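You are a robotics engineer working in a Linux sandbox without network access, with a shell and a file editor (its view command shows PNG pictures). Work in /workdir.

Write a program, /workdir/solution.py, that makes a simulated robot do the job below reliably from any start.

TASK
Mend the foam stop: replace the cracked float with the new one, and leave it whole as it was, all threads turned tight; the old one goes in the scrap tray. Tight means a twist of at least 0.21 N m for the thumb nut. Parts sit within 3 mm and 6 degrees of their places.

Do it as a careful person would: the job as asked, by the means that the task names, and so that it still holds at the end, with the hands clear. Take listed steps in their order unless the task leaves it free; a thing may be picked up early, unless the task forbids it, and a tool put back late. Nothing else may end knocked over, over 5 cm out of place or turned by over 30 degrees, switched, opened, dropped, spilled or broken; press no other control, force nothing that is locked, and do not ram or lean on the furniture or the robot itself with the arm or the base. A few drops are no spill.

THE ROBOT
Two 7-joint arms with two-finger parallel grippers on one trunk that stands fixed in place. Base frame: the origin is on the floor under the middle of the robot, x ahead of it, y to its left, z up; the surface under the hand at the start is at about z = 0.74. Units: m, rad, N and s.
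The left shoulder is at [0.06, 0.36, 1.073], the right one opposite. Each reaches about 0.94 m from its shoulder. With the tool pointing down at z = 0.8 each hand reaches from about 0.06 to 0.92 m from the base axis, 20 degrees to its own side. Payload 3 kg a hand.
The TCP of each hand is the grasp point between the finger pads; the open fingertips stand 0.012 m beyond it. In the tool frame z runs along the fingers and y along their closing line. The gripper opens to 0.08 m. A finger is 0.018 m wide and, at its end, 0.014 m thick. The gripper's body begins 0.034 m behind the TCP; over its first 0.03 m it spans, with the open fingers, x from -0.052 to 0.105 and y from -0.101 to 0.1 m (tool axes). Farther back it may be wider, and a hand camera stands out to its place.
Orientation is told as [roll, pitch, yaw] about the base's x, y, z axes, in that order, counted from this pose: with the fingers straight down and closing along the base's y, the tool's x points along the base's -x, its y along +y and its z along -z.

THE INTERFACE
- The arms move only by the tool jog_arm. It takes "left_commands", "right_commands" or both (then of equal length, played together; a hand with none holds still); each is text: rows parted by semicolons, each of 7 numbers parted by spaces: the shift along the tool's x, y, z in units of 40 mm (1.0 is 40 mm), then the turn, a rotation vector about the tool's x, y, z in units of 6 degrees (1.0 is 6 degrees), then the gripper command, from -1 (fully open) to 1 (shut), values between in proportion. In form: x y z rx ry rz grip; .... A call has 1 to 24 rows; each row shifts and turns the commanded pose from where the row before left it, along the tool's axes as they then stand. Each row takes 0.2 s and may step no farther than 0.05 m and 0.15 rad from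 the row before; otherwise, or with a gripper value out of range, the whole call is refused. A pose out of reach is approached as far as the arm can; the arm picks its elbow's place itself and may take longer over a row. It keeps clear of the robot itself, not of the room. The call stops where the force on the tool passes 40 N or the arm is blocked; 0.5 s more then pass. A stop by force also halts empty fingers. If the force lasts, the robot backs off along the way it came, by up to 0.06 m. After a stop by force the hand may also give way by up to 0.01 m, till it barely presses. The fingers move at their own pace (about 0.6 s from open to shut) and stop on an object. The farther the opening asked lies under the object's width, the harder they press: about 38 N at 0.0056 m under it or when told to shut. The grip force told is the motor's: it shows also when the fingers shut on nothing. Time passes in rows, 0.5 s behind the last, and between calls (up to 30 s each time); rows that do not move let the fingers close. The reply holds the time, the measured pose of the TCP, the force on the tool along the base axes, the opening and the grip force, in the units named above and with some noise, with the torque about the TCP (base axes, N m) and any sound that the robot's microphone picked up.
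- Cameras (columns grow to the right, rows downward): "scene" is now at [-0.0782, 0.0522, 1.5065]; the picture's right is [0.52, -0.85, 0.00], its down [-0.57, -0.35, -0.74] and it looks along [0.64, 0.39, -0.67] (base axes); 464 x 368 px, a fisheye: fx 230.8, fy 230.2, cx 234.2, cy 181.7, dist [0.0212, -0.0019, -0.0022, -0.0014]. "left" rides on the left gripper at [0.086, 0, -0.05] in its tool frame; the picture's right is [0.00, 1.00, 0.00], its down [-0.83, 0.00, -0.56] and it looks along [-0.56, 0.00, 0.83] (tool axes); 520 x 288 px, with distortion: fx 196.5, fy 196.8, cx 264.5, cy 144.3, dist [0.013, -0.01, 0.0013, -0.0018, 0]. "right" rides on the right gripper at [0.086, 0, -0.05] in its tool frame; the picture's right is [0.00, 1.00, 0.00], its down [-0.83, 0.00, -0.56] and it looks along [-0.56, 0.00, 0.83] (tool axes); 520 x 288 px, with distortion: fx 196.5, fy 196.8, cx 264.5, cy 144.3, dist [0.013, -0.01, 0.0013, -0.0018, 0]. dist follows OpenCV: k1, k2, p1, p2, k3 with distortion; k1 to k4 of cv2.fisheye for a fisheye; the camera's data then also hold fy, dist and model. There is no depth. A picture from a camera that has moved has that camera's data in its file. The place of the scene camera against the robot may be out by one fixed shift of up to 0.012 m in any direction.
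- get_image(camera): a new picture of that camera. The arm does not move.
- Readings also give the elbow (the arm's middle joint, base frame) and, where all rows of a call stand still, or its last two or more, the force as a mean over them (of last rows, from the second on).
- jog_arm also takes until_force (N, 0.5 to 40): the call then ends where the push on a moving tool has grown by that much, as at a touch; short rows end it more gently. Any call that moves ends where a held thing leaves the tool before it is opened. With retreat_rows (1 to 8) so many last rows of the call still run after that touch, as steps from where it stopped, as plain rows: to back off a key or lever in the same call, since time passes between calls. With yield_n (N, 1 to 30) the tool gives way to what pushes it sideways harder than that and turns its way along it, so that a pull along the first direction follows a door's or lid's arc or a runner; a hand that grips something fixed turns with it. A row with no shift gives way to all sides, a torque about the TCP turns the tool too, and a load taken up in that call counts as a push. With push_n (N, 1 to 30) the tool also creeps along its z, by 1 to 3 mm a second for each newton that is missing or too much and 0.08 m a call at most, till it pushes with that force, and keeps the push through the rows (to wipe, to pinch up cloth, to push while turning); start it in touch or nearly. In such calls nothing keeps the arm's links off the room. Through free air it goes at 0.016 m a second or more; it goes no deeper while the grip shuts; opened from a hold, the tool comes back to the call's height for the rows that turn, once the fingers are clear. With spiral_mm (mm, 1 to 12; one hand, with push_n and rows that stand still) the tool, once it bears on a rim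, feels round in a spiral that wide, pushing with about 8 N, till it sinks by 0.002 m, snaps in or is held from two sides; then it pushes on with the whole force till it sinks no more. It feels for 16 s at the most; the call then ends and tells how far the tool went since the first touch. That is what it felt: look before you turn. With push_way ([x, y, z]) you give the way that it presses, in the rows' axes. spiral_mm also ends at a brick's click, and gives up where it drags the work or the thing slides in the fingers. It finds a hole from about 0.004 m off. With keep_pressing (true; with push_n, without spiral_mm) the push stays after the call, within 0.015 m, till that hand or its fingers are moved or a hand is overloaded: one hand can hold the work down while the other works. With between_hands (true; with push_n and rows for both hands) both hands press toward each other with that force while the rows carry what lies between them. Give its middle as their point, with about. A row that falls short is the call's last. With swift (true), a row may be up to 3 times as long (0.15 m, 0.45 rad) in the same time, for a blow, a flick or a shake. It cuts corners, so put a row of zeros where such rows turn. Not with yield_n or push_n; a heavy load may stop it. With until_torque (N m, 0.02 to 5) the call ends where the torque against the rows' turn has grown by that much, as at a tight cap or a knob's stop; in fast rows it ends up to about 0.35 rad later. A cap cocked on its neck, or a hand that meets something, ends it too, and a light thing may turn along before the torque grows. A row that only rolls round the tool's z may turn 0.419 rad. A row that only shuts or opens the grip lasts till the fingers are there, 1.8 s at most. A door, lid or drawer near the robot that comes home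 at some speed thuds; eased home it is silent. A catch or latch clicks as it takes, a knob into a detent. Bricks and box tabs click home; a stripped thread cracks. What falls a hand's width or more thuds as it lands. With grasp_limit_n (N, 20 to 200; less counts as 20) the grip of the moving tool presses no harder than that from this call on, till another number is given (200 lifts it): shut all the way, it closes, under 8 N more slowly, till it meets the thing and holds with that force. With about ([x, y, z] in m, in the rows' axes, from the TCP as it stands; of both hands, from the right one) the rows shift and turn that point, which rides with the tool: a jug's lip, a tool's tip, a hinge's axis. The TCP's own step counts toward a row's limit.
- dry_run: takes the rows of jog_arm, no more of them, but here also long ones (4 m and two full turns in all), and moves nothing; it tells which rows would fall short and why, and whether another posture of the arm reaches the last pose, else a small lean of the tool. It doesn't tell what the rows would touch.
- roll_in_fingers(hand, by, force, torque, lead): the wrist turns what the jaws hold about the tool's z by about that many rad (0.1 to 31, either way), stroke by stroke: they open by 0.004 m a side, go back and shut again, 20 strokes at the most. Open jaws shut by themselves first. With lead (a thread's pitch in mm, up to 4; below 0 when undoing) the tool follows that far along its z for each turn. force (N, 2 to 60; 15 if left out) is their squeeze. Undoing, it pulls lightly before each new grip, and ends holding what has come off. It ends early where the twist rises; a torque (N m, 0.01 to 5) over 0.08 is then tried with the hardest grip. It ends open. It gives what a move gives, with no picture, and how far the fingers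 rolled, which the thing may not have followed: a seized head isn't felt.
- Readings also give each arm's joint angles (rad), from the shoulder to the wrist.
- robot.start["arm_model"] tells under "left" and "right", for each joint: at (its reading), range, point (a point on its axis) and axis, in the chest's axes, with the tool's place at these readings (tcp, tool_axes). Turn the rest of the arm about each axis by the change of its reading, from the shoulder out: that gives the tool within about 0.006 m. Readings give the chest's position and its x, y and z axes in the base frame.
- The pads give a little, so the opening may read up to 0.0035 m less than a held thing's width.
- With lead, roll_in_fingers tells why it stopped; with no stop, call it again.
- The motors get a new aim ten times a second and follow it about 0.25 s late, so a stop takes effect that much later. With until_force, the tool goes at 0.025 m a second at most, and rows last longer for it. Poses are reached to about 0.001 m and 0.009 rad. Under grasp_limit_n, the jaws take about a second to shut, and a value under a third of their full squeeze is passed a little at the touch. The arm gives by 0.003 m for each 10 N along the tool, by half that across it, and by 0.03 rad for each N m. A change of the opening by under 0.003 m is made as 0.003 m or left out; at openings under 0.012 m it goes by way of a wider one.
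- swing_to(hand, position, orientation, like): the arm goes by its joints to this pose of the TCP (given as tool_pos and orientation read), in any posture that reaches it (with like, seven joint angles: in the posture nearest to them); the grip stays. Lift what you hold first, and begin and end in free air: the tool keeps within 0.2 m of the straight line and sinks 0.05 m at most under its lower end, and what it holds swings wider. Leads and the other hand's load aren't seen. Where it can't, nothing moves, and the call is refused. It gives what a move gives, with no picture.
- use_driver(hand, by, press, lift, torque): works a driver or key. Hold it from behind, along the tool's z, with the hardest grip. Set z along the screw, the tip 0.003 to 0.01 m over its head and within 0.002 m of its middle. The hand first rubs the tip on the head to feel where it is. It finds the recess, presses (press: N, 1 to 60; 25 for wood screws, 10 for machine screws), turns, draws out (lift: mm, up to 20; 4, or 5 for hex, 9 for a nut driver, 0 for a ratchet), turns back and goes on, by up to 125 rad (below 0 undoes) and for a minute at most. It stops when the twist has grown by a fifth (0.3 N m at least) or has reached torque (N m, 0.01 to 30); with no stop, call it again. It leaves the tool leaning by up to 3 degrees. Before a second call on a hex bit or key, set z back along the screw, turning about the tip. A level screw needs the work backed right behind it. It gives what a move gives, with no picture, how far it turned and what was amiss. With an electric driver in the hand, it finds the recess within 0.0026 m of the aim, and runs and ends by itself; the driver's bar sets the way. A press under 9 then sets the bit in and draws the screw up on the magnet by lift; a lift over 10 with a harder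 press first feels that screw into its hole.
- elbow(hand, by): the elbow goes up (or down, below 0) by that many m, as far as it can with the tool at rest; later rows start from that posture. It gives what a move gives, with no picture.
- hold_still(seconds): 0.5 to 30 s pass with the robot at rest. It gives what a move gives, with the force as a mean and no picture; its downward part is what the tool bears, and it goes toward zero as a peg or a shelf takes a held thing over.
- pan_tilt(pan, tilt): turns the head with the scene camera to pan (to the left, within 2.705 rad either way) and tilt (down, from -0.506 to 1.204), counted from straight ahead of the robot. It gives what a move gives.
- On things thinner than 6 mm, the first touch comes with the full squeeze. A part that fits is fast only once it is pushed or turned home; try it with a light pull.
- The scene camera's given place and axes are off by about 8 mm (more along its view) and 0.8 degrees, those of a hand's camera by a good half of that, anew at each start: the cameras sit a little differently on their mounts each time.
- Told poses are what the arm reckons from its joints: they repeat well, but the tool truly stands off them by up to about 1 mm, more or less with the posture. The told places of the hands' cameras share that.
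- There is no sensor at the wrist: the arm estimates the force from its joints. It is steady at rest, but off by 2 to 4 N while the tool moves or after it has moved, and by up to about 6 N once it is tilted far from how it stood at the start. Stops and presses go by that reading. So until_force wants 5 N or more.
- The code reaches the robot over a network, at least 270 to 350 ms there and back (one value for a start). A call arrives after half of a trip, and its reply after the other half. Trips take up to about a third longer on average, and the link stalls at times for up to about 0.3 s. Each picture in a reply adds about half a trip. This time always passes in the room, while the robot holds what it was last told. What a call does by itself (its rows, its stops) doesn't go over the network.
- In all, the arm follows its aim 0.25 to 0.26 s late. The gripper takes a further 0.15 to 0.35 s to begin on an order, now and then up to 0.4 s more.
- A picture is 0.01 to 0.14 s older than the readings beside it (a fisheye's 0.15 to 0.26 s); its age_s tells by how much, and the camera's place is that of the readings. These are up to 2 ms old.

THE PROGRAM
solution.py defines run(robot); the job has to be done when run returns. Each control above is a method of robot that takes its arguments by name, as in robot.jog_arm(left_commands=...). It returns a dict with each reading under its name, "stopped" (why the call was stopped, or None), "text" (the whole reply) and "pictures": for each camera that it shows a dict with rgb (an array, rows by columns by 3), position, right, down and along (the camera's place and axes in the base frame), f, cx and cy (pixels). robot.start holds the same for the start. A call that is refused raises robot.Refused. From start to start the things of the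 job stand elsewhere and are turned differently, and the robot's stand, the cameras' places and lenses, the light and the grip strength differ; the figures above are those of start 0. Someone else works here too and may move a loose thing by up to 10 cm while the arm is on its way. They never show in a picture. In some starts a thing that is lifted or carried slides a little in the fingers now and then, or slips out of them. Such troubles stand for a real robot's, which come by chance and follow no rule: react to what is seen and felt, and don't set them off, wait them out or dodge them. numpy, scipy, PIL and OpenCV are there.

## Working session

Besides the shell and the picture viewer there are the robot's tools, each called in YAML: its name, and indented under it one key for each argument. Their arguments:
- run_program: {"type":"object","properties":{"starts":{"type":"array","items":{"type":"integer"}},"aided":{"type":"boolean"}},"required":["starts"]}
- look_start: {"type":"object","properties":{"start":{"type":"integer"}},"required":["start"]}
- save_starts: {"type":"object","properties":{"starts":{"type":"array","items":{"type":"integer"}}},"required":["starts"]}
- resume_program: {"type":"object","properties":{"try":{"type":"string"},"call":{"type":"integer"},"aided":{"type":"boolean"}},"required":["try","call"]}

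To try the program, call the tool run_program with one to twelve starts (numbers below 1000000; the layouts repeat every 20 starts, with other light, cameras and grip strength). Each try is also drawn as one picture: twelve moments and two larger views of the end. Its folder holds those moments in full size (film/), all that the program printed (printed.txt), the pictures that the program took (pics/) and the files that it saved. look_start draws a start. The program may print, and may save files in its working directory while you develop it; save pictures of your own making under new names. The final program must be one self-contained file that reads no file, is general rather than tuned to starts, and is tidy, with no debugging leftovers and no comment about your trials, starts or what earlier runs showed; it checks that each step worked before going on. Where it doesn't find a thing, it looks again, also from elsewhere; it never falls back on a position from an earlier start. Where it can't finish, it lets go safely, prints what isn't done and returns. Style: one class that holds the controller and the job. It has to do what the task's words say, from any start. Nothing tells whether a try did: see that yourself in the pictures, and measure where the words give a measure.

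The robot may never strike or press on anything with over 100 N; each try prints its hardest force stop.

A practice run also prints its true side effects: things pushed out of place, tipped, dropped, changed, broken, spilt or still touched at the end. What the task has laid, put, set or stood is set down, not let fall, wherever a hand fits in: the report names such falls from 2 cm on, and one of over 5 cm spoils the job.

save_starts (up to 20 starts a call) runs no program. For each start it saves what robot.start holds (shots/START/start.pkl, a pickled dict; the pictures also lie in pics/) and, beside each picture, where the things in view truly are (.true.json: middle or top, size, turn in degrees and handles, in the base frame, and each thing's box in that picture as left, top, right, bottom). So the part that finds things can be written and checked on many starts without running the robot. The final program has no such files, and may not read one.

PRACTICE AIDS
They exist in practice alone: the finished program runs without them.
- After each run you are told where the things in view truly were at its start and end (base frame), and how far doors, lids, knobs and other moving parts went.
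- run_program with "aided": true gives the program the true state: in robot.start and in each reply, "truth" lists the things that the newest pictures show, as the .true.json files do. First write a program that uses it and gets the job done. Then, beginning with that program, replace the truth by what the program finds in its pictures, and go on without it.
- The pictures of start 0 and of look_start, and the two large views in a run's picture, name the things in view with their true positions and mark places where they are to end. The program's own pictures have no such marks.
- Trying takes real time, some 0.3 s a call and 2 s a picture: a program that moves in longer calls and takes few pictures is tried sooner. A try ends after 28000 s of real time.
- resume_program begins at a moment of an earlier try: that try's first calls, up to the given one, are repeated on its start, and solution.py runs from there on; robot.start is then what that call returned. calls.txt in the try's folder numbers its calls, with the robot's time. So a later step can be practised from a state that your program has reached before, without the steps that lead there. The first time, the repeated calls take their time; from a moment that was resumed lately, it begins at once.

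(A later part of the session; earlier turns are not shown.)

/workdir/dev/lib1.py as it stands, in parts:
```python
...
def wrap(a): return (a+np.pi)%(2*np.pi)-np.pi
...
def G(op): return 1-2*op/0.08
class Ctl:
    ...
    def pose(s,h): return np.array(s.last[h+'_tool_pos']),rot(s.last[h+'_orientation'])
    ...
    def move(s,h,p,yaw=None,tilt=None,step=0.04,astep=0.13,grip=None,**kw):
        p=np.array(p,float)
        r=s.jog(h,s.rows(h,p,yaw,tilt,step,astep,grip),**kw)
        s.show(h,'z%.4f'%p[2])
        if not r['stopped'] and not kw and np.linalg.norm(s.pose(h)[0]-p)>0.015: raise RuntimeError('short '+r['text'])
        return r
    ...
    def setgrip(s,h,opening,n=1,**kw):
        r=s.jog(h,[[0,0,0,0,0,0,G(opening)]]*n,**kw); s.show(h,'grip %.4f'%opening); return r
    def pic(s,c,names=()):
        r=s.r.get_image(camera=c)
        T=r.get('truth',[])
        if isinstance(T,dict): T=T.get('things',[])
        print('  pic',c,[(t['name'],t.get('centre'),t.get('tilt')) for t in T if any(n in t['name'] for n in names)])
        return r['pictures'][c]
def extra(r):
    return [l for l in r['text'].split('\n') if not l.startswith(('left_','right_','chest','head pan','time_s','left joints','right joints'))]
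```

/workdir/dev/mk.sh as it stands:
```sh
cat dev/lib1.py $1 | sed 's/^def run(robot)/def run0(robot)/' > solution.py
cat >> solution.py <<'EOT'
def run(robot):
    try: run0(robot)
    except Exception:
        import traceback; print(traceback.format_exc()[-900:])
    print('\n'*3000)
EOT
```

```bash
cd /workdir; grep -v '^$' runs/010_start4/printed.txt | grep -E "pic|off|stopped|roll|grip|z0.8[67][24]0|z0.8900|Error" | sed 's/stopped in row.*changed by as much as was asked.*/TOUCH/' | cut -c1-260; ls runs/010_start4/pics/ | grep png | xargs; tail -1 runs/010_start4/calls.txt
```

```text
  pic right [('sight tube', [0.421, -0.219, 0.78], 0)]
398 r grip 0.0000 > 0.4202 -0.2202 0.8208 | 0.007 0.003 F 0.0 -1.2 3.2 T -0.07 0.06 -0.05 op 0.0503 35.4 
  pic right [('sight tube', [0.421, -0.22, 0.78], 0)]
  pic right [('sight tube', [0.526, 0.1, 0.957], 0)]
off (0, 1.5)
412 r z0.8620 > 0.5249 0.1014 0.8659 | 0.004 0.003 F 0.3 -0.5 1.0 T -0.06 -0.03 0.06 op 0.0503 34.9 TOUCH
  pic right [('sight tube', [0.525, 0.101, 0.825], 0)]
off (0, 2.5)
418 r z0.8620 > 0.5251 0.1022 0.8660 | -0.004 0.000 F -1.5 -1.0 0.1 T -0.06 -0.14 0.09 op 0.0503 35.3 TOUCH
  pic right [('sight tube', [0.525, 0.102, 0.825], 1)]
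off (0, 3.5)
424 r z0.8620 > 0.5248 0.1030 0.8706 | -0.002 0.004 F 0.4 -3.2 -0.1 T -0.26 0.15 -0.14 op 0.0503 35.1 TOUCH
  pic right [('sight tube', [0.525, 0.103, 0.83], 1)]
430 r z0.8600 > 0.5248 0.1000 0.8661 | 0.000 0.000 F 0.3 -0.9 0.2 T 0.00 0.15 0.01 op 0.0503 34.9 TOUCH
432 r grip 0.0800 > 0.5247 0.1000 0.8661 | 0.000 0.000 F 0.2 -0.8 -0.1 T -0.01 0.16 0.02 op 0.0799 0.1 
  pic right [('sight tube', [0.525, 0.1, 0.825], 0)]
  pic right [('chamber head', [0.429, -0.174, 0.753], 0)]
441 r z0.7610 > 0.4221 -0.1194 0.7766 | -0.007 -0.004 F 0.7 -0.1 3.3 T -0.26 0.05 0.01 op 0.0799 0.3 stops so far: 1, the hardest at 45 N / stopped in row 5 (right hand): the force on the tool passed its limit at 45 N (the readings are from after the stop); th
443 r grip 0.0000 > 0.4226 -0.1187 0.7780 | -0.009 -0.004 F -0.9 0.0 4.6 T 0.02 -0.15 0.02 op 0.0 27.1 stops so far: 1, the hardest at 45 N
  pic right [('chamber head', [0.429, -0.145, 0.753], 0)]
  pic right [('chamber head', [0.429, -0.145, 0.753], 0)]
off (0, 1.0)
453 r z0.8740 > 0.5248 0.1006 0.9100 | 0.007 -0.002 F 1.0 -1.5 0.5 T 0.03 0.06 0.13 op 0.0 27.1 stops so far: 1, the hardest at 45 N / TOUCH
  pic right [('chamber head', [0.429, -0.145, 0.753], 0)]
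off (0, 2.0)
459 r z0.8740 > 0.5240 0.1024 0.9099 | -0.002 0.003 F 0.7 -1.3 1.4 T 0.09 0.10 0.09 op 0.0 27.1 stops so far: 1, the hardest at 45 N / TOUCH
  pic right [('chamber head', [0.429, -0.145, 0.753], 0)]
off (0, 3.0)
464 r z0.8740 > 0.5249 0.1032 0.9099 | 0.005 0.002 F -0.6 -1.2 1.0 T -0.02 -0.03 0.08 op 0.0 27.3 stops so far: 1, the hardest at 45 N / TOUCH
  pic right [('chamber head', [0.429, -0.145, 0.753], 0)]
470 r z0.8700 > 0.5246 0.1007 0.9099 | -0.002 0.002 F -0.1 0.1 1.5 T 0.09 0.06 0.09 op 0.0 27.1 stops so far: 1, the hardest at 45 N / TOUCH
472 r grip 0.0800 > 0.5246 0.1007 0.9099 | -0.002 0.002 F 0.1 0.1 1.6 T 0.09 0.09 0.07 op 0.0799 0.0 stops so far: 1, the hardest at 45 N
  pic right [('chamber head', [0.429, -0.145, 0.753], 0)]
  pic right [('thumb nut', [0.419, -0.019, 0.75], 0)]
482 r grip 0.0000 > 0.4190 -0.0188 0.7540 | 0.007 0.005 F -1.2 -1.0 0.7 T -0.06 -0.05 0.11 op 0.0311 34.8 stops so far: 1, the hardest at 45 N
  pic right [('thumb nut', [0.419, -0.019, 0.75], 0)]
  pic right [('thumb nut', [0.526, 0.1, 0.946], 0)]
off (0, 1.0)
490 r z0.8900 > 0.5250 0.1010 0.9105 | -0.004 -0.002 F 1.2 -1.3 0.2 T 0.08 0.17 0.09 op 0.0311 34.8 stops so far: 1, the hardest at 45 N / TOUCH
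  pic right [('thumb nut', [0.525, 0.101, 0.906], 0)]
off (0, 2.0)
495 r z0.8900 > 0.5249 0.1019 0.9111 | -0.004 -0.002 F -0.1 -2.3 -0.7 T 0.08 0.16 0.10 op 0.0311 34.9 stops so far: 1, the hardest at 45 N / TOUCH
  pic right [('thumb nut', [0.525, 0.102, 0.907], 0)]
off (0, 3.0)
499 r z0.8900 > 0.5236 0.1032 0.9120 | -0.002 -0.005 F 0.2 0.5 1.0 T -0.06 -0.05 -0.01 op 0.0311 35.5 stops so far: 1, the hardest at 45 N / TOUCH
  pic right [('thumb nut', [0.524, 0.103, 0.908], 1)]
505 r z0.8900 > 0.5247 0.1001 0.9046 | 0.007 0.000 F 0.3 -0.3 -0.3 T -0.01 -0.14 0.04 op 0.0311 35.1 stops so far: 1, the hardest at 45 N / TOUCH
  pic right [('thumb nut', [0.525, 0.1, 0.9], 0)]
571 r roll > 0.5243 0.1006 0.9016 | -0.874 0.003 F -0.5 0.3 -1.1 T -0.10 -0.08 0.15 op 0.0485 0.1 stops so far: 1, the hardest at 45 N / fingers rolled: 16.581 / strokes: 6
  pic right [('thumb nut', [0.525, 0.1, 0.897], 0)]
637 r roll > 0.5247 0.1002 0.8983 | -1.419 0.004 F 0.0 -1.2 0.2 T 0.06 0.07 -0.03 op 0.0485 0.1 stops so far: 1, the hardest at 45 N / fingers rolled: 16.232 / strokes: 6
  pic right [('thumb nut', [0.525, 0.1, 0.894], 0)]
674 r roll > 0.5247 0.0999 0.8978 | 1.011 -0.007 F 0.5 -0.4 0.6 T 0.00 0.10 -0.05 op 0.0488 0.1 stops so far: 1, the hardest at 45 N / fingers rolled: 4.538 / strokes: 4 / stopped: the twist at the wrist rose to the torque asked for
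  pic right [('thumb nut', [0.525, 0.1, 0.893], 0)]
158_right.png 161_right.png 165_right.png 169_right.png 173_right.png 177_right.png 184_right.png 187_right.png 190_right.png 193_right.png 197_right.png 201_right.png 205_right.png 211_right.png 215_right.png 218_right.png 221_right.png 224_right.png 228_right.png 233_right.png 237_right.png 240_right.png 243_right.png 246_right.png
213 674.7 s get_image
```

```bash
cd /workdir; cat > dev/e7.py <<'EOF'
def truth(r,name):
    T=r.get('truth',[])
    if isinstance(T,dict): T=T.get('things',[])
    for t in T:
        if t['name']==name: return t
def run(robot):
    c=Ctl(robot); c.show=lambda h,tag='': print('   STOP',tag,c.last['time_s'],c.last[h+'_tool_pos'],c.last[h+'_opening'],extra(c.last)) if c.last['stopped'] and 'as much as' not in c.last['stopped'] else None
    A=np.array(truth(robot.start,'thumb nut')['centre'])*[1,1,0]
    N=np.array(truth(robot.start,'new float')['centre'])*[1,1,0]
    h='left'; th=np.radians(50)
    c.move('right',[0.35,-0.45,1.12],0.3,0.3); c.pic('right')
    pl=np.arctan2(A[1]-0.36,A[0]-0.06)
    for yaw,t,z in [(pl+1.2,0,0.97),(pl,0,1.0),(pl-1.9,0,0.96),(pl-2.1,th,0.96)]:
        c.move(h,A+Z*z,yaw,t); c.pic(h)
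    spots=[np.array([0.40,0.36,0]),np.array([0.38,0.22,0])]
    for k in range(4):
        pl=np.arctan2(N[1]-0.36,N[0]-0.06)
        if k==0:
            d=N-A; yaw=np.arctan2(d[1],d[0])+np.pi; yaw=pl-0.8+wrap(yaw-pl+0.8); t=0
            if np.linalg.norm(d)>0.16 or abs(yaw-pl+0.8)>2.5: yaw=pl
        elif k%2: yaw=pl-2.1; t=th
        else: yaw=pl; t=0
        c.move(h,N+Z*0.97,yaw,t,grip=G(0.06))
        for j in range(3):
            c.move(h,N+Z*0.83,yaw,t)
            tt=truth(robot.get_image(camera=h),'new float'); N2=np.array(tt['centre'])*[1,1,0]
            d=np.linalg.norm(N2-N); N=N2
            if d<0.003: break
            print('moved',k,d,tt['tilt'])
        c.move(h,N+Z*0.768,yaw,t,step=0.01,until_force=8)
        c.setgrip(h,0,grasp_limit_n=30)
        S=spots[k%2]
        ok=True
        for nm,p in [('lift',N+Z*0.95),('carry',S+Z*0.95),('down',S+Z*0.79)]:
            c.move(h,p,yaw if nm=='lift' else (0 if t==0 else -2.3),t)
            if nm=='carry' and not c.last['stopped']: continue
            tt=truth(robot.get_image(camera=h),'new float'); p,R=c.pose(h)
            if tt: print(k,nm,c.last['time_s'],'rel',np.round((np.array(tt['centre'])-p)*1000,1),'tilt',tt['tilt'],'op',c.last[h+'_opening'],tt['centre'])
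            if c.last[h+'_opening']<0.02 or c.last['stopped']: ok=False; break
        if ok:
            c.move(h,S+Z*0.76,step=0.003,until_force=6); N=S
        c.setgrip(h,0.06)
        p,R=c.pose(h); c.move(h,[p[0],p[1],0.97])
        if not ok:
            tt=truth(robot.get_image(camera=h),'new float'); print('after',tt)
            N=np.array(tt['centre'])*[1,1,0]
            if tt['tilt']>20: return
EOF
sh dev/mk.sh dev/e7.py
```

```text
(no output)
```

run_program:
  starts: [21,23,25,26,27,28,29,32]
  aided: true

```text
start 21: the program ran to its end; ended at 119 s after 64 calls; force stops 0; side effects: none; picture: runs/011_start21/film.png
truly, at the start (base frame, m): new float middle [0.526, 0.045, 0.759], turned 146.0 degrees; sight tube middle [0.625, 0.05, 0.825], turned -90.0 degrees; chamber head middle [0.625, 0.05, 0.87], turned -90.0 degrees; thumb nut middle [0.625, 0.05, 0.893], turned -90.0 degrees; cracked float middle [0.625, 0.05, 0.812], turned -90.0 degrees; fob scrap top [0.564, -0.214, 0.744], turned -99.0 degrees; scrap tray middle [0.564, -0.214, 0.754], turned -99.0 degrees
truly, at the end (base frame, m): new float middle [0.382, 0.22, 0.759], turned 144.0 degrees; sight tube middle [0.625, 0.05, 0.825], turned -90.0 degrees; chamber head middle [0.625, 0.05, 0.87], turned -90.0 degrees; thumb nut middle [0.625, 0.05, 0.893], turned -90.0 degrees; cracked float middle [0.625, 0.05, 0.812], turned -90.0 degrees; fob scrap top [0.564, -0.214, 0.744], turned -99.0 degrees

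start 23: the program ran to its end; ended at 119 s after 62 calls; force stops 0; side effects: none; picture: runs/011_start23/film.png
truly, at the start (base frame, m): new float middle [0.502, -0.017, 0.759], turned 36.0 degrees; sight tube middle [0.625, -0.1, 0.825], turned -90.0 degrees; chamber head middle [0.625, -0.1, 0.87], turned -90.0 degrees; thumb nut middle [0.625, -0.1, 0.893], turned -90.0 degrees; cracked float middle [0.625, -0.1, 0.812], turned -90.0 degrees; fob scrap top [0.812, -0.202, 0.744], turned -74.0 degrees
truly, at the end (base frame, m): new float middle [0.381, 0.22, 0.759], turned 74.0 degrees; sight tube middle [0.625, -0.1, 0.825], turned -90.0 degrees; chamber head middle [0.625, -0.1, 0.87], turned -90.0 degrees; thumb nut middle [0.625, -0.1, 0.893], turned -90.0 degrees; cracked float middle [0.625, -0.1, 0.812], turned -90.0 degrees; fob scrap top [0.812, -0.202, 0.744], turned -74.0 degrees

start 25: the program ran to its end; ended at 119 s after 62 calls; force stops 0; side effects: none; picture: runs/011_start25/film.png
truly, at the start (base frame, m): new float middle [0.521, 0.212, 0.759], turned -112.0 degrees; sight tube middle [0.525, 0.05, 0.825], turned -90.0 degrees; chamber head middle [0.525, 0.05, 0.87], turned -90.0 degrees; thumb nut middle [0.525, 0.05, 0.893], turned -90.0 degrees; cracked float middle [0.525, 0.05, 0.812], turned -90.0 degrees; fob scrap top [0.523, -0.219, 0.744], turned -68.0 degrees; leaflet middle [0.786, 0.192, 0.873], turned -63.0 degrees; scrap tray middle [0.523, -0.219, 0.754], turned -68.0 degrees
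truly, at the end (base frame, m): new float middle [0.381, 0.22, 0.759], turned -87.0 degrees; sight tube middle [0.525, 0.05, 0.825], turned -90.0 degrees; chamber head middle [0.525, 0.05, 0.87], turned -90.0 degrees; thumb nut middle [0.525, 0.05, 0.893], turned -90.0 degrees; cracked float middle [0.525, 0.05, 0.812], turned -90.0 degrees; fob scrap top [0.523, -0.219, 0.744], turned -68.0 degrees; leaflet middle [0.786, 0.192, 0.873], turned -63.0 degrees

start 26: the program ran to its end; ended at 114 s after 62 calls; force stops 0; side effects: none; picture: runs/011_start26/film.png
truly, at the start (base frame, m): new float middle [0.427, 0.257, 0.759], turned -119.0 degrees; sight tube middle [0.525, 0.15, 0.825], turned -90.0 degrees; chamber head middle [0.525, 0.15, 0.87], turned -90.0 degrees; thumb nut middle [0.525, 0.15, 0.893], turned -90.0 degrees; cracked float middle [0.525, 0.15, 0.812], turned -90.0 degrees; fob scrap top [0.561, -0.041, 0.744], turned -64.0 degrees; scrap tray middle [0.561, -0.041, 0.754], turned -64.0 degrees
truly, at the end (base frame, m): new float middle [0.382, 0.221, 0.759], turned -78.0 degrees; sight tube middle [0.525, 0.15, 0.825], turned -90.0 degrees; chamber head middle [0.525, 0.15, 0.87], turned -90.0 degrees; thumb nut middle [0.525, 0.15, 0.893], turned -90.0 degrees; cracked float middle [0.525, 0.15, 0.812], turned -90.0 degrees; fob scrap top [0.561, -0.041, 0.744], turned -64.0 degrees; scrap tray middle [0.561, -0.041, 0.754], turned -64.0 degrees

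start 27: the program ran to its end; ended at 122 s after 62 calls; force stops 0; side effects: none; picture: runs/011_start27/film.png
truly, at the start (base frame, m): new float middle [0.619, 0.286, 0.759], turned -152.0 degrees; sight tube middle [0.625, 0.1, 0.825], turned -90.0 degrees; chamber head middle [0.625, 0.1, 0.87], turned -90.0 degrees; thumb nut middle [0.625, 0.1, 0.893], turned -90.0 degrees; cracked float middle [0.625, 0.1, 0.812], turned -90.0 degrees; fob scrap top [0.747, 0.016, 0.744], turned -97.0 degrees; scrap tray middle [0.747, 0.016, 0.754], turned -97.0 degrees
truly, at the end (base frame, m): new float middle [0.38, 0.22, 0.759], turned -143.0 degrees; chamber head middle [0.625, 0.1, 0.87], turned -90.0 degrees; thumb nut middle [0.625, 0.1, 0.893], turned -90.0 degrees; cracked float middle [0.625, 0.1, 0.812], turned -90.0 degrees; fob scrap top [0.747, 0.016, 0.744], turned -97.0 degrees

start 28: the program ran to its end; ended at 120 s after 63 calls; force stops 0; side effects: none; picture: runs/011_start28/film.png
truly, at the start (base frame, m): new float middle [0.514, 0.033, 0.759], turned 84.0 degrees; sight tube middle [0.625, 0.1, 0.825], turned -90.0 degrees; chamber head middle [0.625, 0.1, 0.87], turned -90.0 degrees; thumb nut middle [0.625, 0.1, 0.893], turned -90.0 degrees; cracked float middle [0.625, 0.1, 0.812], turned -90.0 degrees; fob scrap top [0.695, -0.059, 0.744], turned -78.0 degrees; scrap tray middle [0.695, -0.059, 0.754], turned -78.0 degrees; leaflet middle [0.88, 0.264, 0.873], turned -90.0 degrees
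truly, at the end (base frame, m): new float middle [0.38, 0.22, 0.759], turned 54.0 degrees; sight tube middle [0.625, 0.1, 0.825], turned -90.0 degrees; chamber head middle [0.625, 0.1, 0.87], turned -90.0 degrees; thumb nut middle [0.625, 0.1, 0.893], turned -90.0 degrees; cracked float middle [0.625, 0.1, 0.812], turned -90.0 degrees; fob scrap top [0.695, -0.059, 0.744], turned -78.0 degrees

start 29: the program ran to its end; ended at 117 s after 62 calls; force stops 0; side effects: none; picture: runs/011_start29/film.png
truly, at the start (base frame, m): new float middle [0.421, 0.225, 0.759], turned -87.0 degrees; sight tube middle [0.525, 0.15, 0.825], turned -90.0 degrees; chamber head middle [0.525, 0.15, 0.87], turned -90.0 degrees; thumb nut middle [0.525, 0.15, 0.893], turned -90.0 degrees; cracked float middle [0.525, 0.15, 0.812], turned -90.0 degrees; fob scrap top [0.488, -0.101, 0.744], turned -80.0 degrees; scrap tray middle [0.488, -0.101, 0.754], turned -80.0 degrees
truly, at the end (base frame, m): new float middle [0.382, 0.219, 0.759], turned -49.0 degrees; sight tube middle [0.525, 0.15, 0.825], turned -90.0 degrees; chamber head middle [0.525, 0.15, 0.87], turned -90.0 degrees; thumb nut middle [0.525, 0.15, 0.893], turned -90.0 degrees; cracked float middle [0.525, 0.15, 0.812], turned -90.0 degrees; fob scrap top [0.488, -0.101, 0.744], turned -80.0 degrees; scrap tray middle [0.488, -0.101, 0.754], turned -80.0 degrees

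start 32: the program ran to its end; ended at 34 s after 20 calls; force stops 0; side effects: none; picture: runs/011_start32/film.png
truly, at the start (base frame, m): new float middle [0.344, 0.049, 0.759], turned 46.0 degrees; sight tube middle [0.525, 0.05, 0.825], turned -90.0 degrees; chamber head middle [0.525, 0.05, 0.87], turned -90.0 degrees; thumb nut middle [0.525, 0.05, 0.893], turned -90.0 degrees; cracked float middle [0.525, 0.05, 0.812], turned -90.0 degrees; fob scrap top [0.73, -0.081, 0.744], turned -86.0 degrees; leaflet middle [0.862, 0.226, 0.873], turned -90.0 degrees; scrap tray middle [0.73, -0.081, 0.754], turned -86.0 degrees
truly, at the end (base frame, m): new float middle [0.316, 0.08, 0.757], turned 44.0 degrees; sight tube middle [0.525, 0.05, 0.825], turned -90.0 degrees; chamber head middle [0.525, 0.05, 0.87], turned -90.0 degrees; thumb nut middle [0.525, 0.05, 0.893], turned -90.0 degrees; cracked float middle [0.525, 0.05, 0.812], turned -90.0 degrees; fob scrap top [0.73, -0.081, 0.744], turned -86.0 degrees
```

```bash
cd /workdir; for d in $(ls -d runs/01[1-9]_*); do echo $d; grep -v '^$' $d/printed.txt | grep -v "  pic" | cut -c1-330; done
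```

```text
runs/011_start21
0 lift 30.7 rel [ -0.9   0.  -10. ] tilt 0 op 0.0332 [0.525, 0.045, 0.94]
0 down 35.9 rel [-1.   0.5 -9.5] tilt 0 op 0.0332 [0.399, 0.36, 0.781]
1 lift 56.6 rel [-0.2 -1.4 -9.7] tilt 0 op 0.0332 [0.399, 0.359, 0.941]
1 down 60.6 rel [-0.4  0.1 -9.4] tilt 0 op 0.0332 [0.38, 0.221, 0.781]
moved 2 0.0782304288624318 0
2 lift 82.7 rel [ 1.  -0.1 -8.5] tilt 0 op 0.0332 [0.386, 0.142, 0.942]
2 down 86.9 rel [ 0.7  0.6 -9. ] tilt 0 op 0.0332 [0.401, 0.36, 0.781]
3 lift 108.3 rel [-0.1 -0.5 -8.2] tilt 1 op 0.0332 [0.401, 0.359, 0.942]
3 down 112.2 rel [ 0.4  0.6 -7.8] tilt 0 op 0.0332 [0.381, 0.221, 0.782]
runs/011_start23
0 lift 29.9 rel [  0.4   0.5 -10. ] tilt 0 op 0.0328 [0.502, -0.016, 0.941]
0 down 35.4 rel [-0.3  0.5 -9.5] tilt 0 op 0.0328 [0.4, 0.36, 0.78]
1 lift 55.8 rel [-0.1  0.2 -9. ] tilt 1 op 0.0326 [0.399, 0.361, 0.941]
1 down 61.0 rel [ 0.5  0.1 -9.3] tilt 0 op 0.0326 [0.38, 0.219, 0.781]
2 lift 82.7 rel [-0.9  0.2 -7.8] tilt 0 op 0.0334 [0.38, 0.221, 0.941]
2 down 86.7 rel [-0.7  0.4 -9.6] tilt 1 op 0.0334 [0.399, 0.36, 0.78]
3 lift 107.3 rel [-0.4  0.2 -8.2] tilt 0 op 0.0333 [0.398, 0.36, 0.941]
3 down 112.0 rel [ 0.7  0.7 -8.9] tilt 0 op 0.0333 [0.381, 0.22, 0.781]
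runs/011_start25
0 lift 31.2 rel [ 0.4 -0.6 -8. ] tilt 0 op 0.0333 [0.522, 0.212, 0.941]
0 down 35.5 rel [  0.4  -0.1 -10. ] tilt 0 op 0.0333 [0.401, 0.36, 0.78]
1 lift 56.5 rel [ 0.3  0.3 -8.8] tilt 0 op 0.0332 [0.4, 0.359, 0.941]
1 down 60.6 rel [ 0.9  0.4 -9.4] tilt 1 op 0.0332 [0.381, 0.221, 0.781]
2 lift 81.7 rel [ 0.4 -0.5 -8.7] tilt 0 op 0.0331 [0.381, 0.22, 0.941]
2 down 86.0 rel [  1.1  -0.1 -10.1] tilt 0 op 0.0325 [0.4, 0.36, 0.78]
3 lift 107.5 rel [-0.6 -0.6 -7.8] tilt 0 op 0.0325 [0.401, 0.36, 0.942]
3 down 111.8 rel [-0.1 -0.6 -8.2] tilt 1 op 0.0325 [0.381, 0.22, 0.782]
runs/011_start26
0 lift 30.0 rel [  0.1   0.6 -16.9] tilt 1 op 0.0325 [0.427, 0.258, 0.933]
0 down 34.5 rel [ -0.2   1.3 -20. ] tilt 0 op 0.0322 [0.4, 0.361, 0.77]
1 lift 54.1 rel [-0.1  0.1 -8.3] tilt 1 op 0.0325 [0.399, 0.361, 0.942]
1 down 58.0 rel [-0.8  0.7 -9. ] tilt 0 op 0.0325 [0.379, 0.22, 0.782]
2 lift 78.5 rel [-0.4  1.6 -8.5] tilt 0 op 0.0333 [0.379, 0.222, 0.941]
2 down 82.2 rel [-0.7  1.  -9.7] tilt 0 op 0.0333 [0.399, 0.36, 0.78]
3 lift 103.4 rel [-0.4  0.2 -8.1] tilt 0 op 0.0333 [0.399, 0.36, 0.941]
3 down 107.4 rel [ 1.4  0.5 -8.2] tilt 0 op 0.0333 [0.381, 0.221, 0.781]
runs/011_start27
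0 lift 32.3 rel [-0.6  0.  -8.4] tilt 1 op 0.0334 [0.618, 0.286, 0.942]
0 down 37.3 rel [ 0.   0.  -8.3] tilt 0 op 0.0334 [0.4, 0.36, 0.782]
1 lift 58.9 rel [-0.5  0.  -9.1] tilt 0 op 0.033 [0.399, 0.36, 0.941]
1 down 63.5 rel [ 0.2  0.3 -8.8] tilt 0 op 0.033 [0.38, 0.22, 0.781]
2 lift 84.7 rel [-0.9  0.7 -7.7] tilt 1 op 0.0328 [0.379, 0.221, 0.942]
2 down 88.9 rel [-1.   0.1 -8.8] tilt 1 op 0.0328 [0.399, 0.36, 0.782]
3 lift 110.6 rel [ 0.2  0.  -8.1] tilt 0 op 0.0326 [0.399, 0.361, 0.942]
3 down 114.8 rel [ 0.5 -0.4 -8.8] tilt 0 op 0.0326 [0.381, 0.22, 0.781]
runs/011_start28
0 lift 32.7 rel [-0.9 -0.7 -8.4] tilt 0 op 0.0333 [0.513, 0.033, 0.942]
0 down 37.6 rel [-2.1  0.8 -9.3] tilt 0 op 0.0333 [0.399, 0.36, 0.781]
1 lift 58.2 rel [-0.7  0.6 -9. ] tilt 0 op 0.0329 [0.398, 0.361, 0.941]
1 down 62.2 rel [ 0.3  0.4 -9.2] tilt 0 op 0.0329 [0.38, 0.22, 0.781]
2 lift 83.1 rel [-0.9  0.8 -9.7] tilt 0 op 0.0333 [0.38, 0.222, 0.94]
2 down 87.1 rel [ -1.    0.6 -10. ] tilt 1 op 0.0333 [0.398, 0.36, 0.78]
3 lift 107.9 rel [-0.4  0.1 -8.9] tilt 1 op 0.0333 [0.399, 0.361, 0.941]
3 down 112.5 rel [ 0.4  0.3 -8.3] tilt 0 op 0.0333 [0.38, 0.221, 0.782]
runs/011_start29
0 lift 30.8 rel [-0.2 -0.1 -8. ] tilt 0 op 0.0331 [0.42, 0.224, 0.942]
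0 down 34.9 rel [ 0.4 -0.6 -8.7] tilt 0 op 0.0331 [0.401, 0.358, 0.782]
1 lift 55.8 rel [-0.3 -0.7 -9.2] tilt 0 op 0.0327 [0.399, 0.357, 0.941]
1 down 59.9 rel [ 0.  -1.1 -9. ] tilt 0 op 0.0327 [0.38, 0.22, 0.781]
2 lift 80.5 rel [ 0.2  0.2 -8.2] tilt 0 op 0.0334 [0.38, 0.218, 0.942]
2 down 84.4 rel [ 0.3 -0.1 -8.7] tilt 1 op 0.0334 [0.4, 0.36, 0.782]
3 lift 105.7 rel [-0.6 -0.4 -9.4] tilt 0 op 0.0331 [0.399, 0.361, 0.941]
3 down 109.7 rel [ 0.6 -0.4 -8.7] tilt 0 op 0.0331 [0.381, 0.218, 0.781]
runs/011_start32
   STOP z0.9500 30.1 [0.3439, 0.0496, 0.9081] 0.0141 ['stopped in row 4 (left hand): the held thing left the tool; the commanded pose is now the measured one']
0 lift 30.1 rel [ -27.9   30.4 -151.1] tilt 90 op 0.0141 [0.316, 0.08, 0.757]
after {'name': 'new float', 'centre': [0.316, 0.08, 0.757], 'size': [0.034, 0.034, 0.038], 'yaw': 44.0, 'tilt': 90, 'foot_top_z': [0.736, 0.778]}
```

```bash
cd /workdir; ls runs/011_start32/pics | xargs; cat runs/011_start32/pics/007_left.json 2>/dev/null | head -c 600; python3 - <<'EOF'
from PIL import Image
import glob
L=[('runs/008_start4/pics/045_right.png',(200,170,330,288)),('runs/008_start4/pics/067_right.png',(185,150,345,288)),('runs/008_start4/pics/092_right.png',(170,90,360,270)),
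('runs/009_start4/pics/139_left.png',(190,180,320,288)),('runs/009_start4/pics/139_left.png',(290,0,480,150)),('runs/003_start4/pics/017_right.png',(180,60,300,240))]
f=sorted(glob.glob('runs/011_start32/pics/*left.png'))[-1]
L.append((f,(100,0,360,200)))
L.append((sorted(glob.glob('runs/011_start27/pics/*right.png'))[-1],(0,0,520,288)))
M=Image.new('RGB',(1760,880))
for i,(f,b) in enumerate(L):
    im=Image.open(f).crop(b); 
    if i not in(3,4): im=im.rotate(180)
    s=440/max(im.size); im=im.resize((int(im.size[0]*s),int(im.size[1]*s)),Image.BICUBIC); M.paste(im,((i%4)*440,(i//4)*440))
M.save('pics/a.png')
EOF
```

```text
000_left.json 000_left.png 000_right.json 000_right.png 000_scene.json 000_scene.png 002_right.json 002_right.png 004_left.json 004_left.png 007_left.json 007_left.png 010_left.json 010_left.png 012_left.json 012_left.png 016_left.json 016_left.png 021_left.json 021_left.png 025_left.json 025_left.png
{"position": [0.4525, 0.0994, 1.0494], "right": [0.5569, 0.8306, -0.0034], "down": [0.6876, -0.4587, 0.5628], "along": [0.4659, -0.3157, -0.8266], "f": 196.5, "cx": 264.5, "cy": 144.3, "fy": 196.8, "dist": [0.013, -0.01, 0.0013, -0.0018, 0], "model": "radial", "age_s": 0.034}
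```

View /workdir/pics/a.png

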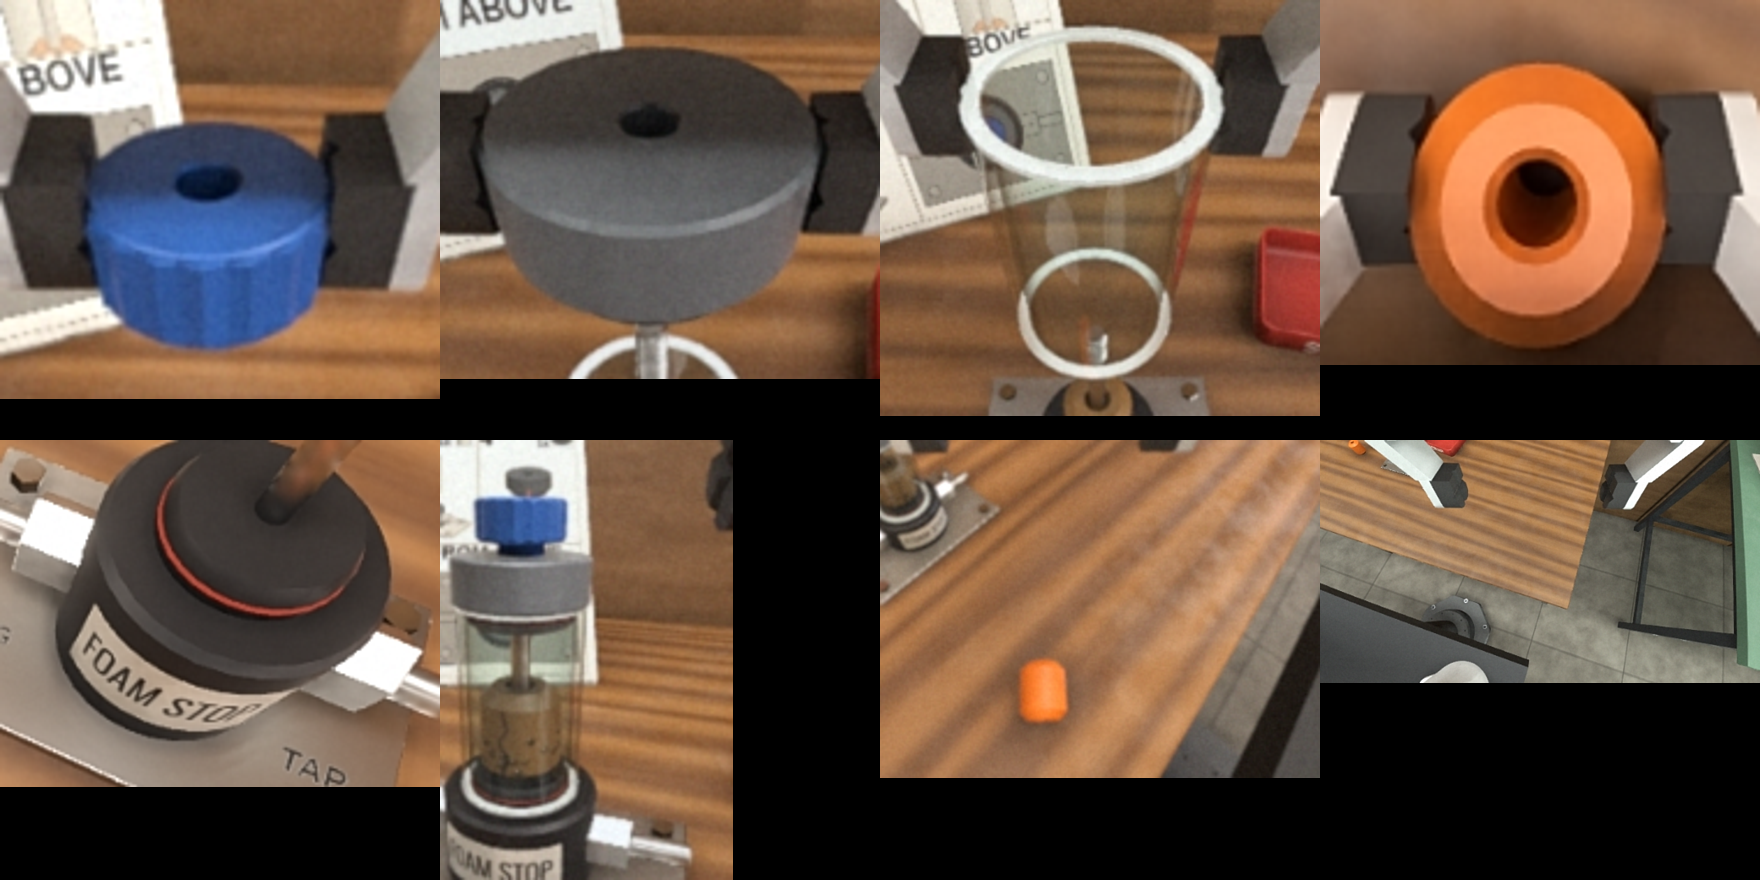

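```bash
cd /workdir; cat > dev/io_.py <<'EOF'
import json,glob,numpy as np,cv2
def load(f):
    p=json.load(open(f[:-4]+'.json')); p={k:(np.array(v) if isinstance(v,list) else v) for k,v in p.items()}
    p['rgb']=cv2.imread(f)[:,:,::-1].copy(); return p
def truth(i):
    T={}
    for c in ['scene','left','right']:
        for t in json.load(open(f'/workdir/shots/{i%20}/pics/000_{c}.true.json'))['things']: T[t['name']]=t
    return T
def proj(p,P):
    R=np.array([p['right'],p['down'],p['along']]); q=(np.atleast_2d(P)-p['position'])@R.T
    K=np.array([[p['f'],0,p['cx']],[0,p['fy'],p['cy']],[0,0,1]])
    return cv2.projectPoints(q,np.zeros(3),np.zeros(3),K,np.array(p['dist'],float))[0][:,0]
EOF
python3 - <<'EOF'
import sys; sys.path.insert(0,'dev')
from io_ import *
np.set_printoptions(precision=2,suppress=True,linewidth=220)
def ch(x):
    l=np.log(x.astype(float)+8); return np.stack([l[...,0]-l[...,1],l[...,1]-l[...,2],x.max(-1)],-1)
for i in range(20):
  for cam in ['left','right']:
    p=load(f'shots/{i}/pics/000_{cam}.png'); T=truth(i); im=cv2.GaussianBlur(p['rgb'],(0,0),0.8)
    C=ch(im); wood=C[10:120,100:420].reshape(-1,3); m=np.median(wood,0)
    s='%2d %s wood %s '%(i,cam[0],m)
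    for n,off in [('new float',(-0.011,0,0.019)),('new float',(-0.017,0,0.0)),('thumb nut',(-0.01,0,0.01)),('chamber head',(-0.023,0,0.012)),('scrap tray',(0,0,-0.01))]:
        c=np.array(T[n]['centre']) if n in T else np.array(T['fob scrap']['top'])+[0,0,.01]
        u,v=np.round(proj(p,c+off)[0]).astype(int)
        s+=' %s %s'%(n.split()[-1][:4],' '.join('%5.2f'%x for x in C[v,u,:2])+' %3d'%C[v,u,2] if 0<=u<520 and 0<=v<288 else ' '*15)
    if (i+ (cam=='left'))%2: print(s)
EOF
```

```text
 0 l wood [  0.29   0.34 138.  ]  floa  0.59  0.83 204 floa  0.38  0.37  86 nut -0.54 -0.47 170 head  0.01  0.03 108 tray  0.99  0.17 146
 1 r wood [  0.27   0.3  167.  ]  floa  0.44  0.55 235 floa  0.69  1.01 174 nut -0.58 -0.50 203 head -0.02 -0.03 122 tray  0.89  0.11 201
 2 l wood [  0.34   0.36 155.  ]  floa  0.57  0.69 216 floa  0.73  1.02 165 nut -0.41 -0.42 198 head  0.02  0.01 130 tray  0.96  0.16 198
 3 r wood [  0.3    0.33 168.  ]  floa  0.39  0.45 210 floa  0.28  0.32 187 nut -0.35 -0.41 154 head  0.15  0.13 128 tray  1.05  0.21 207
 4 l wood [  0.32   0.33 179.  ]  floa                 floa                 nut -0.43 -0.44 224 head  0.01  0.00 150 tray  0.97  0.16 210
 5 r wood [  0.33   0.33 155.  ]  floa  0.45  0.56 219 floa  0.42  0.41 150 nut -0.39 -0.42 197 head  0.15  0.11 144 tray  0.76  0.12 212
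 6 l wood [  0.32   0.37 160.  ]  floa  0.48  0.61 240 floa  0.60  0.68 157 nut -0.54 -0.46 183 head  0.01  0.04 118 tray  0.99  0.19 192
 7 r wood [  0.33   0.34 156.  ]  floa  0.59  0.73 225 floa  0.48  0.46 133 nut -0.52 -0.49 184 head  0.05  0.02 121 tray  1.05  0.18 180
 8 l wood [  0.28   0.28 189.  ]  floa  0.58  0.75 218 floa  0.30  0.20 155 nut -0.52 -0.51 224 head  0.01 -0.03 126 tray  1.00  0.14 228
 9 r wood [  0.36   0.4  163.  ]  floa                 floa                 nut                 head                 tray                
10 l wood [  0.3    0.32 163.  ]  floa  0.56  0.69 241 floa  0.70  0.94 157 nut -0.50 -0.48 161 head  0.00  0.00 119 tray  0.94  0.12 197
11 r wood [  0.34   0.37 164.  ]  floa  0.45  0.53 202 floa  0.42  0.46 169 nut                 head                 tray  0.96  0.20 212
12 l wood [  0.28   0.26 176.  ]  floa                 floa                 nut -0.55 -0.54 235 head -0.06 -0.08 145 tray  1.01  0.11 204
13 r wood [  0.35   0.33 160.  ]  floa                 floa                 nut -0.38 -0.43 203 head  0.03 -0.01 139 tray  0.99  0.14 204
14 l wood [  0.28   0.32 121.  ]  floa                 floa                 nut -0.40 -0.43 161 head                 tray  0.84  0.11 163
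15 r wood [  0.33   0.38 177.  ]  floa                 floa                 nut                 head                 tray  0.81  0.15 233
16 l wood [  0.3   0.3 153. ]  floa  0.48  0.51 187 floa  0.61  0.82 201 nut -0.57 -0.52 183 head -0.04 -0.04 107 tray  0.85  0.09 183
17 r wood [  0.32   0.3  141.  ]  floa  0.54  0.61 199 floa  0.38  0.37 148 nut -0.52 -0.53 184 head  0.01  0.00 119 tray  0.86  0.11 178
18 l wood [  0.34   0.34 152.  ]  floa  0.67  0.75 166 floa  0.60  0.74 251 nut -0.42 -0.44 165 head  0.00  0.00 100 tray  0.84  0.11 185
19 r wood [  0.28   0.3  151.  ]  floa  0.32  0.37 130 floa  0.32  0.37 157 nut                 head  0.25  0.22 139 tray  0.94  0.14 191
```

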